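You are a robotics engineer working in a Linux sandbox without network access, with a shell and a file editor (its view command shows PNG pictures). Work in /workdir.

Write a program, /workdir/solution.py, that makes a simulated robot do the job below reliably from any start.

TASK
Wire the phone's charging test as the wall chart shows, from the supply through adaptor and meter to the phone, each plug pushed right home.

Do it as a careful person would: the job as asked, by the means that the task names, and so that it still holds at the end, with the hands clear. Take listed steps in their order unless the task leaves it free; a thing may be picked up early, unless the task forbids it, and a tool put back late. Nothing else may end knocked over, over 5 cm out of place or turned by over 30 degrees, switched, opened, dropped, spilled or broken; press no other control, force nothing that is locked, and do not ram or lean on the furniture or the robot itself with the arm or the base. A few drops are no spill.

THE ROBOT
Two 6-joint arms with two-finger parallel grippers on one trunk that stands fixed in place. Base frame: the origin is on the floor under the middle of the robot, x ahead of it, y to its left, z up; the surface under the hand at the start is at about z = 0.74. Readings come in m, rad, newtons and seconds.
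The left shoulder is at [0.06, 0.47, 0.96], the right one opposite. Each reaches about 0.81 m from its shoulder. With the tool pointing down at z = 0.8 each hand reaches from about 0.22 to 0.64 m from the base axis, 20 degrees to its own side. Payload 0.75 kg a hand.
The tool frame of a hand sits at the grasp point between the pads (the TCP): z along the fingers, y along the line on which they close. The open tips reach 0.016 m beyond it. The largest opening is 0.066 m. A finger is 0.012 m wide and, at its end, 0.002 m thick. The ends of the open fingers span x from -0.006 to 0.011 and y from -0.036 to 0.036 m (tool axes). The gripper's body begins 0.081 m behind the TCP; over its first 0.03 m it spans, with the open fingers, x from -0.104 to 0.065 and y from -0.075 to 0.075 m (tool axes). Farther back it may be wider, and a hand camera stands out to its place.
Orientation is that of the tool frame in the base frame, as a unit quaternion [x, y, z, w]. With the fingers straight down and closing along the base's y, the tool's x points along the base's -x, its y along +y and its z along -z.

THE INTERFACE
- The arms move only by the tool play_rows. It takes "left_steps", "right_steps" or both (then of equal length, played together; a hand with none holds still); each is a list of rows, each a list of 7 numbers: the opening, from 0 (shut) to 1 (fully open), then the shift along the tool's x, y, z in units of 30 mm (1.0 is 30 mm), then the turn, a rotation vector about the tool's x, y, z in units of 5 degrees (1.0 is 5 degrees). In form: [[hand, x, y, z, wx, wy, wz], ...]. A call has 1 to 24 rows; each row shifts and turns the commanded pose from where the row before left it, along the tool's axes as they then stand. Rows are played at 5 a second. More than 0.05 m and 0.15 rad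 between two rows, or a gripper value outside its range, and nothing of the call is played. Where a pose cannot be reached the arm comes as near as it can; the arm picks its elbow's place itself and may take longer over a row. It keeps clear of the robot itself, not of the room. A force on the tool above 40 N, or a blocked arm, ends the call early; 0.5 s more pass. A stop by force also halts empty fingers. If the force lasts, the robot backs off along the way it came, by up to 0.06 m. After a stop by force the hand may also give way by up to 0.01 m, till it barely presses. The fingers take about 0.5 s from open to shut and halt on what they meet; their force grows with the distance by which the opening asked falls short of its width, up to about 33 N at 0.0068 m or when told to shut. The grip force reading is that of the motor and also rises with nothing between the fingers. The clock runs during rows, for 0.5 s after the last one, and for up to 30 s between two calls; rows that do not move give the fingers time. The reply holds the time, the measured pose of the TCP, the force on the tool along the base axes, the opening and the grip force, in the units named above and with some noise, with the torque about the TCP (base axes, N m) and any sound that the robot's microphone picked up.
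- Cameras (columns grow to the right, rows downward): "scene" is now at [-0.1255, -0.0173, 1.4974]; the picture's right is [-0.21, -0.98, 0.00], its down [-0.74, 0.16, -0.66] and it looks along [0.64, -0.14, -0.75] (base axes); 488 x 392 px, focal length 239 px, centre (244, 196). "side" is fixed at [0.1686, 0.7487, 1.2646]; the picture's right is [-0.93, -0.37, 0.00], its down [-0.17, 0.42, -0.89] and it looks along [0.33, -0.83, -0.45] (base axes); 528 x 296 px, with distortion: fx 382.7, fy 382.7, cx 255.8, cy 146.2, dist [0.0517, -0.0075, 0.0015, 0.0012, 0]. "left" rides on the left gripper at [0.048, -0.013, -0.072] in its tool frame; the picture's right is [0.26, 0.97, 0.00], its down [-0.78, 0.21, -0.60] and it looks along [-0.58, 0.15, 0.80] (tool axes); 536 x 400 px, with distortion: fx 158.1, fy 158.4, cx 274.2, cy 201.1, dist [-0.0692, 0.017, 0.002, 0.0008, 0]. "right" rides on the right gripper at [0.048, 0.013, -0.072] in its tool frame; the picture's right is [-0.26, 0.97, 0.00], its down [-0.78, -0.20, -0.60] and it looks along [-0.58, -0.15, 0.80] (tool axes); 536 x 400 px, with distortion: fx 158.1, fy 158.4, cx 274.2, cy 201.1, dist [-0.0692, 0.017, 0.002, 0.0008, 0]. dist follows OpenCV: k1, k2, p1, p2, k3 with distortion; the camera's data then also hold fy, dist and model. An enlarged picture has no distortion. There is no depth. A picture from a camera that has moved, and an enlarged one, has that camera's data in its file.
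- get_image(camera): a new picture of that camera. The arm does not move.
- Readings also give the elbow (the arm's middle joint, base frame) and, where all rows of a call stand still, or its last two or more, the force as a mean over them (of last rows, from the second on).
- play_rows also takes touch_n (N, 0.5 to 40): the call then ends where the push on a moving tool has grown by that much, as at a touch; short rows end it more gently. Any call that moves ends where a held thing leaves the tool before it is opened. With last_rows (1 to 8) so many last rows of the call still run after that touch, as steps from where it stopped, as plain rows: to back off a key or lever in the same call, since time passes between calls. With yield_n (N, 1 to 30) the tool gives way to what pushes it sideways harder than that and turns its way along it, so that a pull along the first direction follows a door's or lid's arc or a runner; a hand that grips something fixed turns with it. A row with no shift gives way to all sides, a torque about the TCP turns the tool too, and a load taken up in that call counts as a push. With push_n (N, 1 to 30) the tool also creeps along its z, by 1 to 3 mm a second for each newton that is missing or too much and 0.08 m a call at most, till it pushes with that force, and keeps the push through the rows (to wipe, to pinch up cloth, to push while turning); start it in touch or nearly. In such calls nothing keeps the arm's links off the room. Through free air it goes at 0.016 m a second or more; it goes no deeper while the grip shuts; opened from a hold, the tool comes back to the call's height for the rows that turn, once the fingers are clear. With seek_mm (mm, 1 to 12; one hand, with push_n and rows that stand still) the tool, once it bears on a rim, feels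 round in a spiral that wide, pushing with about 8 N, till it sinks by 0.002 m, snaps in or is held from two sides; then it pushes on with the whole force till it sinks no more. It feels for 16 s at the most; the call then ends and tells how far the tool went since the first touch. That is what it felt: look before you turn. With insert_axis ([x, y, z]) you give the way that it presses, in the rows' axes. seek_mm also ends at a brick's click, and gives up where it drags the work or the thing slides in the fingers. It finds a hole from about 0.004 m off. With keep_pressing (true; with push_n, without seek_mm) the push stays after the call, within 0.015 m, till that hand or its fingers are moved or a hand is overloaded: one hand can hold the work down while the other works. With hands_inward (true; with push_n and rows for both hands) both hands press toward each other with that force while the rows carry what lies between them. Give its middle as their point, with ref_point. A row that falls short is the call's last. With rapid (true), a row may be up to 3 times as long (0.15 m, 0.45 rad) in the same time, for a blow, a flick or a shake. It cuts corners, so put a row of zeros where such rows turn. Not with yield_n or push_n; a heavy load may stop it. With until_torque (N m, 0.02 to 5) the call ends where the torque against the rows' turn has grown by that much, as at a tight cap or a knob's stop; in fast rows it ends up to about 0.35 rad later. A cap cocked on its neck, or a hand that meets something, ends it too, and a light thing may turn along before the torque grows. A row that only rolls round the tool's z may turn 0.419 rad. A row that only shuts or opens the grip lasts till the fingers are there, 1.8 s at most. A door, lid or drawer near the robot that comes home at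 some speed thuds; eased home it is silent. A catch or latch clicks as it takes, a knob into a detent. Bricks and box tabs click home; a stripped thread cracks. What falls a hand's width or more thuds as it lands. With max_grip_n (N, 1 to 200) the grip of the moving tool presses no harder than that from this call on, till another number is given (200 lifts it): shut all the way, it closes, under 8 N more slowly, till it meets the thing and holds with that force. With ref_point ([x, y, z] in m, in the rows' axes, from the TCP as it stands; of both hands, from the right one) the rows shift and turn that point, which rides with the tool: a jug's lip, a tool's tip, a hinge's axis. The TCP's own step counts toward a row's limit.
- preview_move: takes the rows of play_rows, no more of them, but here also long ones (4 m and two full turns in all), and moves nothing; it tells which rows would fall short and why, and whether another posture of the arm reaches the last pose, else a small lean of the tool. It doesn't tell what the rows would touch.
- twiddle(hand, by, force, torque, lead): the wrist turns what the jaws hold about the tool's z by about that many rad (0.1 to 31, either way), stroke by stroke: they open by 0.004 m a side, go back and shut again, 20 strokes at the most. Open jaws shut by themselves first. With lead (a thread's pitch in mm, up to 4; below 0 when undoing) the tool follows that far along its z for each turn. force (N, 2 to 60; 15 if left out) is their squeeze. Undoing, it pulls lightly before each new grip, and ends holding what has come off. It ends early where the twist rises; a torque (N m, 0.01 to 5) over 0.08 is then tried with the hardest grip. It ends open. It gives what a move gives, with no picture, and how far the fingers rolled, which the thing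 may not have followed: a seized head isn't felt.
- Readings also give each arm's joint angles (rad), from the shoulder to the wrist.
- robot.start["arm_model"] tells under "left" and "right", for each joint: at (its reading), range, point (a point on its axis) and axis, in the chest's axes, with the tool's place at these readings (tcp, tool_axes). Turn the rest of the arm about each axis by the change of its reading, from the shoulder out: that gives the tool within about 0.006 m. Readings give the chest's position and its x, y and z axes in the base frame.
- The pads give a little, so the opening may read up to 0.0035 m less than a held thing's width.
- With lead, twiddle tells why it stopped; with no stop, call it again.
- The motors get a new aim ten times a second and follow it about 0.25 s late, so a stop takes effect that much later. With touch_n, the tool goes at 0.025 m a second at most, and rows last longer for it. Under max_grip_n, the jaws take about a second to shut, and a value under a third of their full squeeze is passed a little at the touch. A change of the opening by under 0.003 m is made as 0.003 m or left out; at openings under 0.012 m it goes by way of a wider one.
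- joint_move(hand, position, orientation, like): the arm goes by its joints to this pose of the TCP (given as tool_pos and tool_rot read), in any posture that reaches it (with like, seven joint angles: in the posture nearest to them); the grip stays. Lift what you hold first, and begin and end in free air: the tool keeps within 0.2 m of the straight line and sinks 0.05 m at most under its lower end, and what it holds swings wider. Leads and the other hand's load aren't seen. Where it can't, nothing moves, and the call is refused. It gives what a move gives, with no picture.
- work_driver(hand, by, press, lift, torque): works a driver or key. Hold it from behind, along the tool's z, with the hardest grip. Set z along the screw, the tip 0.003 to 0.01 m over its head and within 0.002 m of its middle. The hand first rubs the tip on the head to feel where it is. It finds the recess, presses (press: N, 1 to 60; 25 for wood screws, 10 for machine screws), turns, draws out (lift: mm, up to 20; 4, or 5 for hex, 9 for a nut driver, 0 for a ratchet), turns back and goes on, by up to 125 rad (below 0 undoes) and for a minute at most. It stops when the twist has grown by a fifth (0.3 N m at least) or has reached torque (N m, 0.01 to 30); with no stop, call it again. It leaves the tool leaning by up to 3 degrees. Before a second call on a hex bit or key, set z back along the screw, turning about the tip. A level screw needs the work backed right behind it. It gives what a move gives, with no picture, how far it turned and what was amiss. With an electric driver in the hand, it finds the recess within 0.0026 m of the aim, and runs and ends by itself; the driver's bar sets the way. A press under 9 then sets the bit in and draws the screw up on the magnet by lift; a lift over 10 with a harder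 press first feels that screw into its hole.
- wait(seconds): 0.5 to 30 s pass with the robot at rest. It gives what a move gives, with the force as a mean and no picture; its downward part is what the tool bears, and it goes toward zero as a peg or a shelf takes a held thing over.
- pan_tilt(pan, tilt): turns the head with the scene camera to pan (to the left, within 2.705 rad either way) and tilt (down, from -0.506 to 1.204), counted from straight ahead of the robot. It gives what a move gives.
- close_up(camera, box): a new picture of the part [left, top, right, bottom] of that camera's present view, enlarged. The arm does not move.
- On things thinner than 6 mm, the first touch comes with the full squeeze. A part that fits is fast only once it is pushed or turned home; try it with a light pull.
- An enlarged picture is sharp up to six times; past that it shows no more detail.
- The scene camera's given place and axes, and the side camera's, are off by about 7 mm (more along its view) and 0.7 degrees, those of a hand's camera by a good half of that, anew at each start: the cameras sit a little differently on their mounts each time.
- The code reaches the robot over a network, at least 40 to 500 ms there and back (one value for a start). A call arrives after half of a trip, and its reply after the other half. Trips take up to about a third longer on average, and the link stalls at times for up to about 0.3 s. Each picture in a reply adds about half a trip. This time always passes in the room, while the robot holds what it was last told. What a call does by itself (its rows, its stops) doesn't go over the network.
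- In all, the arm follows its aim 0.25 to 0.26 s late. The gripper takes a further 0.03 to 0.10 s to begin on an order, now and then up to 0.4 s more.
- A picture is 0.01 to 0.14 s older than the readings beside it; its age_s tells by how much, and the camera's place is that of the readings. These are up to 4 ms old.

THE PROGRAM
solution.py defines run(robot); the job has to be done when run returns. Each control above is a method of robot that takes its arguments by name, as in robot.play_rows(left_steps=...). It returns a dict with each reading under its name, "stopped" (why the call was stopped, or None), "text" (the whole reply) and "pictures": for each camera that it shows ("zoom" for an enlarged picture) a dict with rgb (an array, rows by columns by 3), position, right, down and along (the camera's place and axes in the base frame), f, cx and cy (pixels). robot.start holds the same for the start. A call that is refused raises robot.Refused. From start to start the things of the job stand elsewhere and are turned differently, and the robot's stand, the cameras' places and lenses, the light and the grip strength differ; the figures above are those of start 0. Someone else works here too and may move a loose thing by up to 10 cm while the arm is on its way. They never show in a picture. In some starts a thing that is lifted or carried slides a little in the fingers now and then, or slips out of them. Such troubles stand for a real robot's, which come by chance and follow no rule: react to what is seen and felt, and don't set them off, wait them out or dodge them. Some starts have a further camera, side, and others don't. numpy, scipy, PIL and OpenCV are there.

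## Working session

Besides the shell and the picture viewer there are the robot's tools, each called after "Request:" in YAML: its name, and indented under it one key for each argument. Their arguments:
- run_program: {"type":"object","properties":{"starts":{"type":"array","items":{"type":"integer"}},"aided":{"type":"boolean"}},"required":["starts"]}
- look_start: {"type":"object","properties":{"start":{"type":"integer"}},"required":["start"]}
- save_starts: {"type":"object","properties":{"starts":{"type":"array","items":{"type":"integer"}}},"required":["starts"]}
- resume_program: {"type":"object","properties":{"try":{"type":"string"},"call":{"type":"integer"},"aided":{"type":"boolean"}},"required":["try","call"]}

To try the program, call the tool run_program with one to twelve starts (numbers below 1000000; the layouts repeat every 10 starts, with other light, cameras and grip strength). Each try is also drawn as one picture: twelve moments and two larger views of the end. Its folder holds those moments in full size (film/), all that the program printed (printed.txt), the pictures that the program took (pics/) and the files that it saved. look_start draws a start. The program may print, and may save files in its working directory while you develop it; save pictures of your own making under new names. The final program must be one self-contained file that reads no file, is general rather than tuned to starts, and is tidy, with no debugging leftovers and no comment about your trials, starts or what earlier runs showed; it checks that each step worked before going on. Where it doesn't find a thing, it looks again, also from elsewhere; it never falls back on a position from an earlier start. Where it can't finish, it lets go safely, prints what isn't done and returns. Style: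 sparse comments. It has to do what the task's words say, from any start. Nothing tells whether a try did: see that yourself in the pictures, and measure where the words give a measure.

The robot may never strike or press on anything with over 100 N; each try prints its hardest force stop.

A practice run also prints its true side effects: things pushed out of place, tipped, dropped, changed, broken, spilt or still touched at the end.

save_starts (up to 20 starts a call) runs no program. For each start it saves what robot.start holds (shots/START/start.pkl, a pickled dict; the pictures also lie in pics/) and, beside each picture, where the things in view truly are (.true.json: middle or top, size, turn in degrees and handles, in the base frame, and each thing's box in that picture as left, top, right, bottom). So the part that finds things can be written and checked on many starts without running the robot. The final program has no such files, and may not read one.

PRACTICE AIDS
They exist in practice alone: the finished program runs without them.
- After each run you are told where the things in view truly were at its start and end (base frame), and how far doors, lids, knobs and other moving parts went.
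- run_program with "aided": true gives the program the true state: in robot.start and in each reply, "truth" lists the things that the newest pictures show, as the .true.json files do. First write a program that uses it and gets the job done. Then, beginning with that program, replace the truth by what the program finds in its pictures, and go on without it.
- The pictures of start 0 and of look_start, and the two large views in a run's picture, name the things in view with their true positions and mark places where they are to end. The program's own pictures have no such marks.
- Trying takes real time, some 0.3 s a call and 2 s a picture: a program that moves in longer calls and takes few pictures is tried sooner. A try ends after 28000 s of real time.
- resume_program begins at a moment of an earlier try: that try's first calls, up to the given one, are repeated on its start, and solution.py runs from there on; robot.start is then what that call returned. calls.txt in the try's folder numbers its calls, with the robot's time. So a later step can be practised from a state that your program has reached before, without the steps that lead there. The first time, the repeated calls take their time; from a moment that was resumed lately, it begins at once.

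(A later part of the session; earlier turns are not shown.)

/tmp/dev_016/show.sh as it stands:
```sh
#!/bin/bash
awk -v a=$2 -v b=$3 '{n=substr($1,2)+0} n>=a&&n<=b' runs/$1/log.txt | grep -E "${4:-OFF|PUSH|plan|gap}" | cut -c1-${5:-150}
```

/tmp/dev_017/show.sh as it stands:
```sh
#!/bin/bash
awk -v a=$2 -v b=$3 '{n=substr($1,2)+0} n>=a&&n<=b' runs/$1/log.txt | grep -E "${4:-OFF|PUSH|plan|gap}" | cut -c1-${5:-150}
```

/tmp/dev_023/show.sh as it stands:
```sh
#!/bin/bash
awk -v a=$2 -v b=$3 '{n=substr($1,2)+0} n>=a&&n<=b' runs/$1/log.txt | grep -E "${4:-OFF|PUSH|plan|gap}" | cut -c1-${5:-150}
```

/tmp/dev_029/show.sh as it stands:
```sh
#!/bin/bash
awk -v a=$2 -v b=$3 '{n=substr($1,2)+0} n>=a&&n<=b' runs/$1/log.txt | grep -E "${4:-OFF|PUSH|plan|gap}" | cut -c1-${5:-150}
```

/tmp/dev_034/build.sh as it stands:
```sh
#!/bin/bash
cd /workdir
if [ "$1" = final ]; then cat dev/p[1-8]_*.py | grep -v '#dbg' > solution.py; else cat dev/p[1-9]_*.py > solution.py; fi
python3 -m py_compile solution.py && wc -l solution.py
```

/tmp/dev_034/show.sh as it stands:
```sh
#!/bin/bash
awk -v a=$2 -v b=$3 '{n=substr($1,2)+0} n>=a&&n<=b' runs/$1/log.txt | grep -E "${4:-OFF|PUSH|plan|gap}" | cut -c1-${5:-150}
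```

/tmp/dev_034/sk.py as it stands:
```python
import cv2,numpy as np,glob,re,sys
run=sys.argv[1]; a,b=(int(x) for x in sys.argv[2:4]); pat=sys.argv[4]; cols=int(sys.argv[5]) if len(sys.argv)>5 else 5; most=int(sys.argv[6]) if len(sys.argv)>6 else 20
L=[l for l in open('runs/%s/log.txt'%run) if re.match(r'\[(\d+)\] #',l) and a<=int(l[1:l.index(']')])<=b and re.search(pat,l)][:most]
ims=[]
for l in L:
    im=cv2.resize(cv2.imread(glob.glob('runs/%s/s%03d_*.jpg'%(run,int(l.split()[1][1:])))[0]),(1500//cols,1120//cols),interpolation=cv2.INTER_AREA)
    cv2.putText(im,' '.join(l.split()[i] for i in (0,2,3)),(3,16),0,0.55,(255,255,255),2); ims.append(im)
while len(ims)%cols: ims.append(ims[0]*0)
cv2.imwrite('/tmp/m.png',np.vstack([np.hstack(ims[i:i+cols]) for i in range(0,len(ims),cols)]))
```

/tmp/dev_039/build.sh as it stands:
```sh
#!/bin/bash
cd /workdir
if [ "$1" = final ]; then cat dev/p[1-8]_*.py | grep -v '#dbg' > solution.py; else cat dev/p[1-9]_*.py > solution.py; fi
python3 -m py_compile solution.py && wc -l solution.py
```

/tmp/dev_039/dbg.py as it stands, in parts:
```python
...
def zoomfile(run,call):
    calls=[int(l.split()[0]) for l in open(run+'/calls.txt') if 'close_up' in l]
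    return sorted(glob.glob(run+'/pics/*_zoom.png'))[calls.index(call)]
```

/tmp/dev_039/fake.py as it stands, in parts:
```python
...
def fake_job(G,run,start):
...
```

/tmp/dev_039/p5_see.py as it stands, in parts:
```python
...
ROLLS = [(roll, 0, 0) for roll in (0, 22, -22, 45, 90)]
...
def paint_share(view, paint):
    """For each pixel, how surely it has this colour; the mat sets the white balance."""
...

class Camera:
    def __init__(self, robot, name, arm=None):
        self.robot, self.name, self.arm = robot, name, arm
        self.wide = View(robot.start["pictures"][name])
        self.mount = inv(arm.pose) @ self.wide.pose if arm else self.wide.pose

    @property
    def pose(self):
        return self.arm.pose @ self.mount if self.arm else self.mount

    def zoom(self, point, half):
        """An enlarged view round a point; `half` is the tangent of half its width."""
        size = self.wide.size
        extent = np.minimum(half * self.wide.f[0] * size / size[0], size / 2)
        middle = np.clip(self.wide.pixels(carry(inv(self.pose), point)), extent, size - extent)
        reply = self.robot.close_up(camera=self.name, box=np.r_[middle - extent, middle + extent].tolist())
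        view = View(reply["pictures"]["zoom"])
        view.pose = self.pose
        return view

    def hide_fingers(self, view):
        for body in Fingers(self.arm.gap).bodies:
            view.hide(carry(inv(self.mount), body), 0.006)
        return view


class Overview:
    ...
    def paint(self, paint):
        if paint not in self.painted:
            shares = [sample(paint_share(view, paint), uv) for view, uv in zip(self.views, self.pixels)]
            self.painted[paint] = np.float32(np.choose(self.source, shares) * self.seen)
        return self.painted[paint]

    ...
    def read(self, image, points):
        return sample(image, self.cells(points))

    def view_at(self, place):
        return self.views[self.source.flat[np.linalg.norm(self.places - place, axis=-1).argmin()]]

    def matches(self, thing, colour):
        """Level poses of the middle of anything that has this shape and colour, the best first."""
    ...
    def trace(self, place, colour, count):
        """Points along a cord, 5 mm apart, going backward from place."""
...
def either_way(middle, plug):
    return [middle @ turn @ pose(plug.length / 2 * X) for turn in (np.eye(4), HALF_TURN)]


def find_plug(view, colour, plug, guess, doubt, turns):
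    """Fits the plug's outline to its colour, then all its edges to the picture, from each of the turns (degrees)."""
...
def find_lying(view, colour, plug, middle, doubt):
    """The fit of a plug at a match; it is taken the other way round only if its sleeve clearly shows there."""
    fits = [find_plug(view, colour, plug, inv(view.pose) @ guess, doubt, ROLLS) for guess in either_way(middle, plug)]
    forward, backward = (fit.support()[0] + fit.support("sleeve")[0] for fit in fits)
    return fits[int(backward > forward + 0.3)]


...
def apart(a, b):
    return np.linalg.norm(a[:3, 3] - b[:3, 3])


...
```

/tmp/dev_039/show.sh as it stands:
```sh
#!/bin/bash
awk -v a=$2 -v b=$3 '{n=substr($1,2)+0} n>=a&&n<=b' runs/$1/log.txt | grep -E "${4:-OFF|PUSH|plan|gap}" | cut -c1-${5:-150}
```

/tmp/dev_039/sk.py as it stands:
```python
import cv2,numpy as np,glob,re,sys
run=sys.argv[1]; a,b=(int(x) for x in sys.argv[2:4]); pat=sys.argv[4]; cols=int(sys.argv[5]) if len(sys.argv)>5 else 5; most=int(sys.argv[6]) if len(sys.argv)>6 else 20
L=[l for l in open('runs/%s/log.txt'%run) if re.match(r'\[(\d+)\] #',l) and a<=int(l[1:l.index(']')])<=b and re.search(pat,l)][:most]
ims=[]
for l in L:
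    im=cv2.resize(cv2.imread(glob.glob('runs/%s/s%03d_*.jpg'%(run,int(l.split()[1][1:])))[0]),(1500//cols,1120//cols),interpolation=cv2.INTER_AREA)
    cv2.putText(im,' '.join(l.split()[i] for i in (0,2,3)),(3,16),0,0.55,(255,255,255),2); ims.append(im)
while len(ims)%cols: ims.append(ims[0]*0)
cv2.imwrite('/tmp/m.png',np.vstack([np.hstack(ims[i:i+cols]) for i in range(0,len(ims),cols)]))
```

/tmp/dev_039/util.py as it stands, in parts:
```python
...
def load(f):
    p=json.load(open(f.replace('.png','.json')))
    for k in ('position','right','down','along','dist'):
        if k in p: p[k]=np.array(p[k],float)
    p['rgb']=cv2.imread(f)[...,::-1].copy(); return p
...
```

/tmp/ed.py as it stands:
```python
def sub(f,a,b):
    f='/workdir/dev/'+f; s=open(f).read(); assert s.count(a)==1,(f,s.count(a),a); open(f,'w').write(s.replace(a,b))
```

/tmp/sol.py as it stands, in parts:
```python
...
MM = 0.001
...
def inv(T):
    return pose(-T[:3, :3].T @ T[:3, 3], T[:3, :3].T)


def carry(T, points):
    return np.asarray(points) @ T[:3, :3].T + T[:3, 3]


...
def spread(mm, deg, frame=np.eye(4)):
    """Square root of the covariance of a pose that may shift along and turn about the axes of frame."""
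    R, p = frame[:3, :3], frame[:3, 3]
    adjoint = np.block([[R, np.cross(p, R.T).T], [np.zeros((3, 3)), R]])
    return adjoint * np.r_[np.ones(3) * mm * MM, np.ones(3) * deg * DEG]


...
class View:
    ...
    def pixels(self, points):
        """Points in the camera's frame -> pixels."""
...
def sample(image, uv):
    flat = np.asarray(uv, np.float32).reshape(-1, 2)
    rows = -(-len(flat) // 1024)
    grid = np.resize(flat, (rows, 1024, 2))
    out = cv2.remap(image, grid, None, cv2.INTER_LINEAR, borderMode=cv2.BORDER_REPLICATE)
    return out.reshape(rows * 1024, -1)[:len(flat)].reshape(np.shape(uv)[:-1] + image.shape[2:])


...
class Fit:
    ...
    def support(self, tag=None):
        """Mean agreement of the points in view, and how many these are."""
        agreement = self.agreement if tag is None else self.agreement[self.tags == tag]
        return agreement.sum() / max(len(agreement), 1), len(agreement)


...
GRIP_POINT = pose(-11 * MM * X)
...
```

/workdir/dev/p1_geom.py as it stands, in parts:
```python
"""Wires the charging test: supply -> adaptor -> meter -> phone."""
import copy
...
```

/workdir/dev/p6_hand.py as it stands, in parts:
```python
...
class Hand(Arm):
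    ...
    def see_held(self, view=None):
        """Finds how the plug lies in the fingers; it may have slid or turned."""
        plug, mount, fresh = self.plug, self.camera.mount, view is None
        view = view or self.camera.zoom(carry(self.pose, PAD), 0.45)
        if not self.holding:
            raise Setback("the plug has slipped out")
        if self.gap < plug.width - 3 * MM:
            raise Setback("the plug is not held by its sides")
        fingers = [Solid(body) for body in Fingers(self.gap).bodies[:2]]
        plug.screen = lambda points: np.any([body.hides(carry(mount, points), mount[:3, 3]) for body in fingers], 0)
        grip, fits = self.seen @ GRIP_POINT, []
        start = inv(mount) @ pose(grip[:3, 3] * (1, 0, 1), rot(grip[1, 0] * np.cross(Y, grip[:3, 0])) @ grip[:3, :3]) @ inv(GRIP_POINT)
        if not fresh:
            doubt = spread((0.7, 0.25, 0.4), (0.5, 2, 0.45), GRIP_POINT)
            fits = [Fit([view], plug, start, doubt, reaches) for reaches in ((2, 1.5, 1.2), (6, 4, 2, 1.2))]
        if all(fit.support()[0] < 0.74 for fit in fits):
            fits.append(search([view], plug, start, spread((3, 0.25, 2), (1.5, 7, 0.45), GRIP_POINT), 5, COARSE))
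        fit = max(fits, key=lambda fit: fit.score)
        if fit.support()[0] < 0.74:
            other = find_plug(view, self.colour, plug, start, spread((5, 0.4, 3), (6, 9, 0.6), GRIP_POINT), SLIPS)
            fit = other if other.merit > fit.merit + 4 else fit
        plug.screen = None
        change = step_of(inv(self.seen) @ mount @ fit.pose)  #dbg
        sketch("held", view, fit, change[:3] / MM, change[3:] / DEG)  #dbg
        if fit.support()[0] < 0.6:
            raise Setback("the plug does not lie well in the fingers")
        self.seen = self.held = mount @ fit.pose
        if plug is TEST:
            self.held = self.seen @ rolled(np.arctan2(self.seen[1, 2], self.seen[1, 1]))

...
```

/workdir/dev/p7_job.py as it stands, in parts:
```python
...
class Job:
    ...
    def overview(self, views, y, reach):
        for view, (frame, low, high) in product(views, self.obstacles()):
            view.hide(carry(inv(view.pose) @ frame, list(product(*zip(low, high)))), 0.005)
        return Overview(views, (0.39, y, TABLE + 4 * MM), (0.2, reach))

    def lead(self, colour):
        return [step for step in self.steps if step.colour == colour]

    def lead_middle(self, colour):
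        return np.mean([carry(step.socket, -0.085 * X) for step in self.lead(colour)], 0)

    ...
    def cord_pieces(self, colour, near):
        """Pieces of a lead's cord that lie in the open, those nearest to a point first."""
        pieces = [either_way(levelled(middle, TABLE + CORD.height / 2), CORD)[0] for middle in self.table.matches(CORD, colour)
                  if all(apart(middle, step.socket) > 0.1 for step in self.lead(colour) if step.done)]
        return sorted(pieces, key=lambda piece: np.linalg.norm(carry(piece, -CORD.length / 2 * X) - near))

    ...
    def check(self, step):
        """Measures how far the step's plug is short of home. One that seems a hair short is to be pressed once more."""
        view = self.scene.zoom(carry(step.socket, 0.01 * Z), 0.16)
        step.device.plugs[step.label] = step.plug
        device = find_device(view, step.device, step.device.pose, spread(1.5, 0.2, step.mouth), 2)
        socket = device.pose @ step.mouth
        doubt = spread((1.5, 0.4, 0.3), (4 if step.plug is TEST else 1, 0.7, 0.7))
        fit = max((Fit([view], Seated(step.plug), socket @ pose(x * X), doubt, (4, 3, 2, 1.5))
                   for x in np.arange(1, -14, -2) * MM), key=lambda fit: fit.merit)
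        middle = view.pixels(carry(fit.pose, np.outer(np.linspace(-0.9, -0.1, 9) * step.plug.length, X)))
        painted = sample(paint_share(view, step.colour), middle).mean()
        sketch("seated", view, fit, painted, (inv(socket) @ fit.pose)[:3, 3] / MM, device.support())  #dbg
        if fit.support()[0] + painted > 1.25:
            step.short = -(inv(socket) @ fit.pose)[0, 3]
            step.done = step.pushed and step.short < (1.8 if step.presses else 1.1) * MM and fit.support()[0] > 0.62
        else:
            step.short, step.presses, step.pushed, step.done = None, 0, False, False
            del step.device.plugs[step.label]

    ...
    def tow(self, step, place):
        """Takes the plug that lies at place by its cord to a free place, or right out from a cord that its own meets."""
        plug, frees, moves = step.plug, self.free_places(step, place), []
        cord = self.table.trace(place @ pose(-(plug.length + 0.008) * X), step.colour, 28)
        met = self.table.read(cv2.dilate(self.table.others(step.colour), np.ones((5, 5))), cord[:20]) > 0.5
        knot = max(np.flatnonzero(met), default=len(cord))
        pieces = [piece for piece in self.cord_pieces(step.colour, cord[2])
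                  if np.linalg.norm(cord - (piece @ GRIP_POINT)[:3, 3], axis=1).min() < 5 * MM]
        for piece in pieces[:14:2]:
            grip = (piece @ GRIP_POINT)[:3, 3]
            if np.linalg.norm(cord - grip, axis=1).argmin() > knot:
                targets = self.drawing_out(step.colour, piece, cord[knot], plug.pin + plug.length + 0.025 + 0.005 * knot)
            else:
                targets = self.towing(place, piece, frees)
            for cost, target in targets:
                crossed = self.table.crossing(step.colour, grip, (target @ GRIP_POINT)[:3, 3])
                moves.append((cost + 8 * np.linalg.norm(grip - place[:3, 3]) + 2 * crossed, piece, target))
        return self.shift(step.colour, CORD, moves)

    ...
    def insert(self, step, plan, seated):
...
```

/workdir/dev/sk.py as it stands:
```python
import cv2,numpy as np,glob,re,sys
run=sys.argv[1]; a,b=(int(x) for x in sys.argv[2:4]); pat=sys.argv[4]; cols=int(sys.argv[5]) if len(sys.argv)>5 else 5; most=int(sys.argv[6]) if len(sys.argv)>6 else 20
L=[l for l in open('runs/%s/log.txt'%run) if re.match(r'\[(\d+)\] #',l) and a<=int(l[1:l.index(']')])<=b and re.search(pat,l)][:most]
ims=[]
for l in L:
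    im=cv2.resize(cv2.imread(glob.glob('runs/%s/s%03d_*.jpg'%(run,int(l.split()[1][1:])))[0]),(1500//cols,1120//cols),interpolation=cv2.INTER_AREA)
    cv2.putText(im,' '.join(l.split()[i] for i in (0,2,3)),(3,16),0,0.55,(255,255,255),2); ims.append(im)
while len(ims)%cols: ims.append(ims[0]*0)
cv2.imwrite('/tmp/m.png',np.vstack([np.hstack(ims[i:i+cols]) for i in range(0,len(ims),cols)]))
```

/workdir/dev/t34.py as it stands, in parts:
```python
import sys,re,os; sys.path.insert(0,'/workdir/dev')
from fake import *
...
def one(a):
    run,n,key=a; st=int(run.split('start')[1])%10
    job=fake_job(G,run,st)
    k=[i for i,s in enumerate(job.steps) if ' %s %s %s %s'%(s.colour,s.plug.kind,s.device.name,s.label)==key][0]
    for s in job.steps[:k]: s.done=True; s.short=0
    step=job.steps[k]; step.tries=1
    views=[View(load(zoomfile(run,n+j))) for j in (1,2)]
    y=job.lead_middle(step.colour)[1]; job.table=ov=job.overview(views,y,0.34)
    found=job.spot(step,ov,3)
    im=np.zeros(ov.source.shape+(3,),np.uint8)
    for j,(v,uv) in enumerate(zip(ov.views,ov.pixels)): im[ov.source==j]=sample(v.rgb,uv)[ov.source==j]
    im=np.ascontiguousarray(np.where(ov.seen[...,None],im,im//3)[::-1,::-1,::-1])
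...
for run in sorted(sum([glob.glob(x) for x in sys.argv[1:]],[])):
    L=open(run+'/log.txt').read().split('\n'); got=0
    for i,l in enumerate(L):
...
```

```bash
cd /workdir && python3 - <<'E'
exec(open('/tmp/ed.py').read())
sub('p5_see.py','''class Camera:
''','''def painted_along(view, paint, plug_pose, xs):
    """The mean share of a colour at these places on a plug's axis (camera frame)."""
    return sample(paint_share(view, paint), view.pixels(carry(plug_pose, np.outer(xs, X)))).mean()


class Camera:
''')
sub('p5_see.py','''    forward, backward = (fit.support()[0] + fit.support("sleeve")[0] for fit in fits)
''','''    sleeve = np.arange(-9, -2) * MM - plug.length
    forward, backward = (fit.support()[0] + fit.support("sleeve")[0] + painted_along(view, colour, fit.pose, sleeve) for fit in fits)
''')
sub('p7_job.py','''        middle = view.pixels(carry(fit.pose, np.outer(np.linspace(-0.9, -0.1, 9) * step.plug.length, X)))
        painted = sample(paint_share(view, step.colour), middle).mean()
''','''        painted = painted_along(view, step.colour, fit.pose, np.linspace(-0.9, -0.1, 9) * step.plug.length)
''')
sub('p7_job.py','''        pieces = [piece for piece in self.cord_pieces(step.colour, cord[2])
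                  if np.linalg.norm(cord - (piece @ GRIP_POINT)[:3, 3], axis=1).min() < 5 * MM]
        for piece in pieces[:14:2]:
            grip = (piece @ GRIP_POINT)[:3, 3]
            if np.linalg.norm(cord - grip, axis=1).argmin() > knot:
''','''        for piece in self.cord_pieces(step.colour, cord[2]):
            grip = (piece @ GRIP_POINT)[:3, 3]
            distances = np.linalg.norm(cord - grip, axis=1)
            if distances.min() > 5 * MM or (moves and apart(moves[-1][1], piece) < 0.01):
                continue
            if distances.argmin() > knot:
''')
E
dev/build.sh; cat > /tmp/t41.py <<'E'
import sys,re,os; sys.path.insert(0,'/workdir/dev')
exec(open('/workdir/dev/t34.py').read().split('def one')[0])
def one(a):
    run,n,key=a; st=int(run.split('start')[1])%10
    job=fake_job(G,run,st)
    k=[i for i,s in enumerate(job.steps) if ' %s %s %s %s'%(s.colour,s.plug.kind,s.device.name,s.label)==key][0]
    for s in job.steps[:k]: s.done=True; s.short=0
    step=job.steps[k]
    try: views=[View(load(zoomfile(run,n+j))) for j in (1,2)]
    except Exception: return []
    ov=job.overview(views,job.lead_middle(step.colour)[1],0.34)
    doubt=spread((3,2,1),(3,3,8),GRIP_POINT); out=[]
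    for middle in ov.matches(job.lead(step.colour)[-1].plug,step.colour)[:1]:
        view=ov.view_at(middle[:3,3]); plug=step.plug
        fits=[find_plug(view,step.colour,plug,inv(view.pose)@g,doubt,ROLLS) for g in either_way(middle,plug)]
        if max(f.support()[0] for f in fits)<0.66: continue
        old=[f.support()[0]+f.support('sleeve')[0] for f in fits]
        p=[painted_along(view,step.colour,f.pose,np.arange(-9,-2)*MM-plug.length) for f in fits]
        tr=[ov.read(ov.paint(step.colour),ov.trace(g@pose(-(plug.length+0.008)*X),step.colour,8)).mean() for g in either_way(middle,plug)]
        out.append((run[5:],n,key,np.round(old,2),np.round(p,2),np.round(tr,2)))
    return out
jobs=[]
for run in sorted(glob.glob('runs/03[4-9]_*')+glob.glob('runs/040_*')):
    try: L=open(run+'/log.txt').read().split('\n')
    except: continue
    prev=None
    for l in L:
        if '=====' in l and 'check' not in l:
            key=l.split('=====')[1]; n=int(l[1:l.index(']')])
            if key==prev or (key.endswith(('adaptor -','adaptor +')) and len(jobs)%3==0): jobs.append((run,n,key))
            prev=key
print(len(jobs),flush=True)
with Pool(2) as p: R=sum(p.map(one,jobs,1),[])
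print(len(R))
for r in R:
    o=r[3][1]-r[3][0]; nw=o+r[4][1]-r[4][0]
    if o>0 or nw>-0.2 or r[5][1]>r[5][0]: print(r,'old',o>0.3,'new',nw>0.3)
E
timeout 570 python3 /tmp/t41.py 2>&1 | sed 's/array//g' | tail -40
```

```text
1910 solution.py
('034_start50', 112, ' red test supply +', ([1.46, 1.62]), ([1.  , 0.02], dtype=float32), ([0.96, 0.  ], dtype=float32)) old False new False
('034_start50', 153, ' red test adaptor +', ([1.46, 1.59]), ([1.  , 0.06], dtype=float32), ([0.97, 0.  ], dtype=float32)) old False new False
('034_start50', 178, ' red test adaptor +', ([1.54, 1.63]), ([1.  , 0.02], dtype=float32), ([0.89, 0.  ], dtype=float32)) old False new False
('034_start54', 163, ' red test supply +', ([1.67, 1.86]), ([1.  , 0.42], dtype=float32), ([0.8, 0. ], dtype=float32)) old False new False
('034_start55', 304, ' white wide adaptor OUT', ([1.36, 1.47]), ([0.99, 0.38], dtype=float32), ([0.98, 0.  ], dtype=float32)) old False new False
('034_start60', 56, ' black test adaptor -', ([1.7 , 1.71]), ([0.94, 0.23], dtype=float32), ([0.75, 0.  ], dtype=float32)) old False new False
('034_start62', 179, ' red test adaptor +', ([1.6 , 1.63]), ([0.99, 0.01], dtype=float32), ([0.98, 0.  ], dtype=float32)) old False new False
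('034_start70', 112, ' red test supply +', ([1.74, 1.79]), ([1., 0.], dtype=float32), ([0.95, 0.  ], dtype=float32)) old False new False
('034_start70', 153, ' red test adaptor +', ([1.53, 1.72]), ([1.  , 0.02], dtype=float32), ([0.96, 0.  ], dtype=float32)) old False new False
('034_start70', 167, ' red test adaptor +', ([1.6 , 1.72]), ([1.  , 0.01], dtype=float32), ([0.95, 0.  ], dtype=float32)) old False new False
('034_start70', 193, ' red test adaptor +', ([1.73, 1.93]), ([1.  , 0.17], dtype=float32), ([0.84, 0.  ], dtype=float32)) old False new False
('034_start70', 209, ' red test adaptor +', ([1.73, 1.95]), ([1.  , 0.16], dtype=float32), ([0.82, 0.  ], dtype=float32)) old False new False
('034_start70', 237, ' red test adaptor +', ([1.74, 1.84]), ([1.  , 0.21], dtype=float32), ([0.84, 0.  ], dtype=float32)) old False new False
('034_start80', 58, ' black test adaptor -', ([1.77, 1.84]), ([0.94, 0.25], dtype=float32), ([0.87, 0.  ], dtype=float32)) old False new False
('034_start80', 170, ' red test adaptor +', ([1.68, 1.86]), ([1.  , 0.03], dtype=float32), ([0.98, 0.  ], dtype=float32)) old False new False
('034_start80', 195, ' red test adaptor +', ([1.78, 1.89]), ([1.  , 0.16], dtype=float32), ([0.85, 0.  ], dtype=float32)) old False new False
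('034_start80', 211, ' red test adaptor +', ([1.76, 1.88]), ([1.  , 0.15], dtype=float32), ([0.85, 0.  ], dtype=float32)) old False new False
('037_start50', 177, ' red test adaptor +', ([1.61, 1.65]), ([1.  , 0.12], dtype=float32), ([0.95, 0.  ], dtype=float32)) old False new False
('037_start81', 109, ' red test supply +', ([1.66, 1.74]), ([1.  , 0.35], dtype=float32), ([0.96, 0.  ], dtype=float32)) old False new False
('037_start81', 185, ' red test adaptor +', ([1.39, 1.57]), ([0.46, 0.  ], dtype=float32), ([0.87, 0.  ], dtype=float32)) old False new False
('037_start82', 177, ' red test adaptor +', ([1.46, 1.6 ]), ([0.99, 0.  ], dtype=float32), ([0.95, 0.  ], dtype=float32)) old False new False
('037_start84', 346, ' red test adaptor +', ([1.73, 1.81]), ([1.  , 0.19], dtype=float32), ([0.45, 0.  ], dtype=float32)) old False new False
('038_start100', 164, ' red test supply +', ([1.43, 1.63]), ([1.  , 0.03], dtype=float32), ([0.94, 0.  ], dtype=float32)) old False new False
('038_start50', 152, ' red test adaptor +', ([1.43, 1.78]), ([1.  , 0.03], dtype=float32), ([0.97, 0.  ], dtype=float32)) old True new False
('038_start50', 202, ' red test adaptor +', ([1.69, 1.84]), ([1.  , 0.18], dtype=float32), ([0.83, 0.  ], dtype=float32)) old False new False
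('038_start90', 128, ' red test supply +', ([1.59, 1.73]), ([1.  , 0.11], dtype=float32), ([0.87, 0.  ], dtype=float32)) old False new False
('039_start101', 193, ' red test supply +', ([1.76, 1.91]), ([1.  , 0.29], dtype=float32), ([0.95, 0.  ], dtype=float32)) old False new False
('039_start102', 151, ' red test adaptor +', ([1.46, 1.55]), ([1. , 0.1], dtype=float32), ([0.9, 0. ], dtype=float32)) old False new False
('039_start104', 174, ' red test adaptor +', ([1.61, 1.62]), ([1.  , 0.23], dtype=float32), ([0.96, 0.  ], dtype=float32)) old False new False
('039_start110', 48, ' black test supply -', ([1.68, 1.82]), ([0.95, 0.2 ], dtype=float32), ([0.79, 0.  ], dtype=float32)) old False new False
('039_start110', 196, ' red test supply +', ([1.57, 1.59]), ([1.  , 0.13], dtype=float32), ([0.93, 0.  ], dtype=float32)) old False new False
('039_start110', 251, ' red test adaptor +', ([1.47, 1.62]), ([0.99, 0.  ], dtype=float32), ([0.98, 0.  ], dtype=float32)) old False new False
('039_start110', 275, ' red test adaptor +', ([1.46, 1.56]), ([0.99, 0.  ], dtype=float32), ([0.98, 0.  ], dtype=float32)) old False new False
('039_start112', 148, ' red test adaptor +', ([1.35, 1.58]), ([0.99, 0.  ], dtype=float32), ([0.95, 0.  ], dtype=float32)) old False new False
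('039_start112', 169, ' red test adaptor +', ([1.37, 1.65]), ([1.  , 0.01], dtype=float32), ([0.94, 0.  ], dtype=float32)) old False new False
('040_start114', 272, ' red test adaptor +', ([1.67, 1.86]), ([1.  , 0.33], dtype=float32), ([0.78, 0.  ], dtype=float32)) old False new False
('040_start120', 54, ' black test adaptor -', ([1.64, 1.74]), ([0.92, 0.29], dtype=float32), ([0.9, 0. ], dtype=float32)) old False new False
('040_start122', 146, ' red test adaptor +', ([1.54, 1.55]), ([1., 0.], dtype=float32), ([0.99, 0.  ], dtype=float32)) old False new False
('040_start122', 168, ' red test adaptor +', ([1.57, 1.62]), ([1., 0.], dtype=float32), ([0.99, 0.  ], dtype=float32)) old False new False
('040_start130', 180, ' red test adaptor +', ([1.59, 1.66]), ([1.  , 0.04], dtype=float32), ([0.98, 0.  ], dtype=float32)) old False new False
```

```bash
cd /workdir && sed -i 's/if o>0 or nw>-0.2 or r\[5\]\[1\]>r\[5\]\[0\]:/if nw>-0.1 or r[5][1]>r[5][0]:/' /tmp/t41.py && timeout 570 python3 /tmp/t41.py 2>&1 | sed 's/array//g; s/, dtype=float32//g' | tail -20; dev/show.sh 040_start119 275 312 'OFF|TAP' 120 | head -40
```

```text
240
234
[275] TAP False [0.200 0.200]
[276] OFF [-1.07 -0.04 -1.04] [3.32 0.16 1.21] [-5.0 -7.6 4.6]
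[277] TAP False [0.200 0.200]
[278] OFF [-7.9 1.0 16.7] [-2.8 -27.2 -0.7] [-4.4 -7.0 3.9]
[279] TAP False [0.200 0.200]
[280] OFF [-7.2 -1.9 -19.7] [-2.6 30.7 0.9] [-5.7 -8.9 2.9]
[281] TAP False [0.200 0.200]
[282] OFF [-6.5 1.3 4.3] [1.7 -4.2 0.3] [-4.0 -6.5 5.8]
[283] TAP False [0.200 0.200]
[284] OFF [-6.2 0.0 15.5] [1.4 -27.9 1.0] [-5.4 -6.6 4.9]
[285] TAP False [0.200 0.200]
[286] OFF [-4.8 -3.0 -3.6] [-1.66 1.53 -1.60] [-5.9 -9.0 2.6]
[287] TAP False [0.200 0.200]
[288] OFF [-5.7 -1.0 -18.4] [-1.0 29.9 0.4] [-5.6 -7.8 2.3]
[289] TAP False [0.200 0.200]
[290] OFF [-5.5 2.6 4.5] [0.3 -3.9 0.3] [-5.4 -7.0 4.8]
[291] TAP False [0.200 0.200]
[292] OFF [-5.6 1.7 17.1] [1.9 -26.5 1.8] [-5.2 -7.3 4.6]
[293] TAP False [0.200 0.200]
[294] OFF [-7.7 -2.8 -19.1] [-4.9 30.3 -1.1] [-6.0 -9.9 3.5]
[295] TAP False [0.200 0.200]
[296] OFF [-3.5 2.0 3.1] [4.8 -2.6 0.3] [-5.8 -7.1 4.8]
[297] TAP False [0.200 0.200]
[298] OFF [-6.2 2.8 0.6] [-1.40 3.37 -0.12] [-3.6 -8.8 5.1]
[299] TAP False [0.200 0.200]
[300] OFF [-5.5 0.1 17.3] [1.0 -30.8 1.2] [-5.4 -8.1 5.0]
[301] TAP False [0.200 0.200]
[302] OFF [-5.0 -2.8 -3.4] [-0.94 0.77 -1.88] [-4.7 -4.9 2.0]
```

```bash
cd /workdir && python3 dev/sk.py 040_start119 268 286 'held' 4 8; dev/show.sh 040_start119 253 288 'held|gap|plan' 160
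```

```text
[255] plan right 40/15 1.21 [1.07 1.07 0.99 -0.79 1.11 1.80] [0.90 0.90 1.19 -0.82 0.76 1.44]
[267] gap 16.1 [1.60 2.80 0.00]
[269] #147 held (0.812 112) [0.88 -0.67 -3.44] [-1.55 0.39 -2.68]
[271] #148 held (0.973 97) [-2.9 -0.1 -11.6] [-0.4 31.0 0.1]
[274] #150 held (0.91 95) [-0.411 -0.015 0.608] [-0.8 -4.1 0.1]
[276] #152 held (0.778 100) [1.86 0.08 -0.31] [3.34 0.24 1.13]
[278] #154 held (0.835 105) [-3.8 0.4 11.4] [-2.6 -27.2 -0.8]
[280] #156 held (0.924 100) [-1.7 0.1 -12.4] [-2.5 30.9 0.9]
[282] #158 held (0.879 97) [-2.10 -0.06 0.57] [1.5 -4.0 0.1]
[284] #160 held (0.776 113) [-2.4 0.4 11.5] [1.4 -27.8 1.1]
[286] #162 held (0.79 108) [-1.11 -0.50 -0.09] [-1.32 1.70 -1.51]
[288] #164 held (0.942 95) [-0.2 -0.0 -12.9] [-0.8 30.1 0.3]
```

View /tmp/m.png

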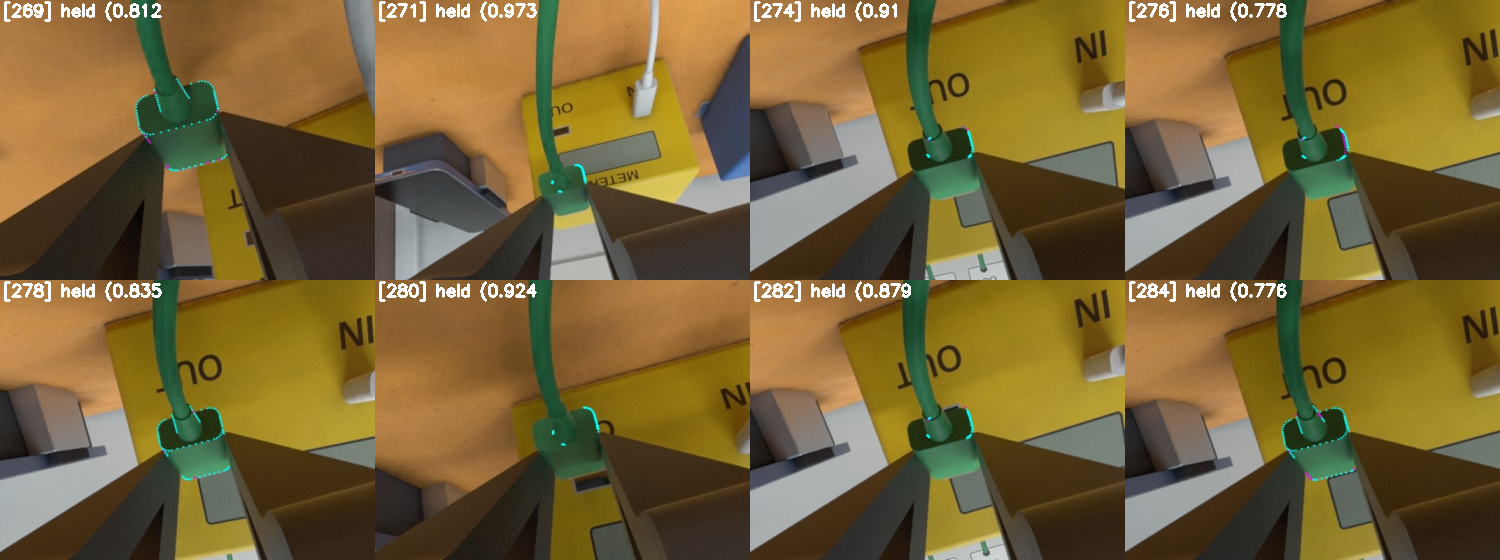

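```bash
cd /workdir && python3 - <<'E'
exec(open('/tmp/ed.py').read())
sub('p6_hand.py','''            fit = other if other.merit > fit.merit + 4 else fit
''','''            end_on = inv(other.pose)[2, 3] < plug.height
            fit = other if other.merit > fit.merit + 4 and not end_on else fit
''')
E
dev/build.sh; python3 dev/sk.py 040_start118 296 312 'held|sight' 5 5; cp /tmp/m.png /tmp/m1.png; python3 dev/sk.py 038_start90 108 127 'held|sight' 5 5; python3 -c "
import cv2,numpy as np
a=[cv2.imread(f) for f in ('/tmp/m1.png','/tmp/m.png')]
cv2.imwrite('/tmp/m.png',np.vstack(a))"; dev/show.sh 040_start118 289 312 'held|gap|plan|OFF' 160;  dev/show.sh 038_start90 101 127 'held|gap|plan|OFF' 160; dev/show.sh 040_start115 272 291 'PUSH|OFF|TEXT|stop|seated' 200
```

```text
1911 solution.py
[291] plan right 50/0 0.419 [0.28 0.61 2.20 0.98 -0.62 -0.38] [0.26 0.49 2.21 0.46 -0.43 -0.25]
[300] gap 11.5 [3.00 1.40 0.50]
[302] #166 held (0.498 81) [2.62 -0.03 -0.94] [0.778 -0.343 -0.182]
[103] plan left 40/30 1.69 [0.88 0.77 1.57 0.05 0.16 -0.21] [0.78 0.58 1.87 -1.33 0.54 1.82]
[115] gap 10.6 [1.30 -2.20 -0.20]
[117] #61 held (0.531 116) [1.49 -0.60 -0.18] [-0.6 -5.3 1.3]
[273] OFF [-0.82 0.06 -2.23] [-0.79 -1.00 0.10] [-18.3 -13.5 1.8]
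[275] OFF [-0.19 1.47 0.88] [-0.516 -0.586 0.230] [-10.4 -5.6 2.3]
[275] PUSH 8
[277] OFF [0.11 1.37 0.71] [-0.68 -0.96 0.49] [-24.3 -15.0 4.8]
[280] OFF [0.07 0.52 0.82] [-0.15 -1.53 0.07] [-12.2 -7.0 2.8]
[280] PUSH 8
[282] OFF [1.20 1.04 0.66] [-0.4 -3.6 -0.1] [-26.4 -16.1 5.9]
[282] PUSH 11
[283] TEXT (heard: snap)
[284] OFF [6.3 0.6 1.1] [-0.25 -1.84 0.11] [-26.5 -15.7 4.5]
[284] PUSH 13
[285] TEXT (stopped in row 3 (right hand): the force on the tool passed its limit at 40 N (the readings are from after the stop); the commanded pose is now the measured one)
[291] #159 seated (0.866 131) 0.989 [-0.280 0.519 0.027] (0.537 284)
```

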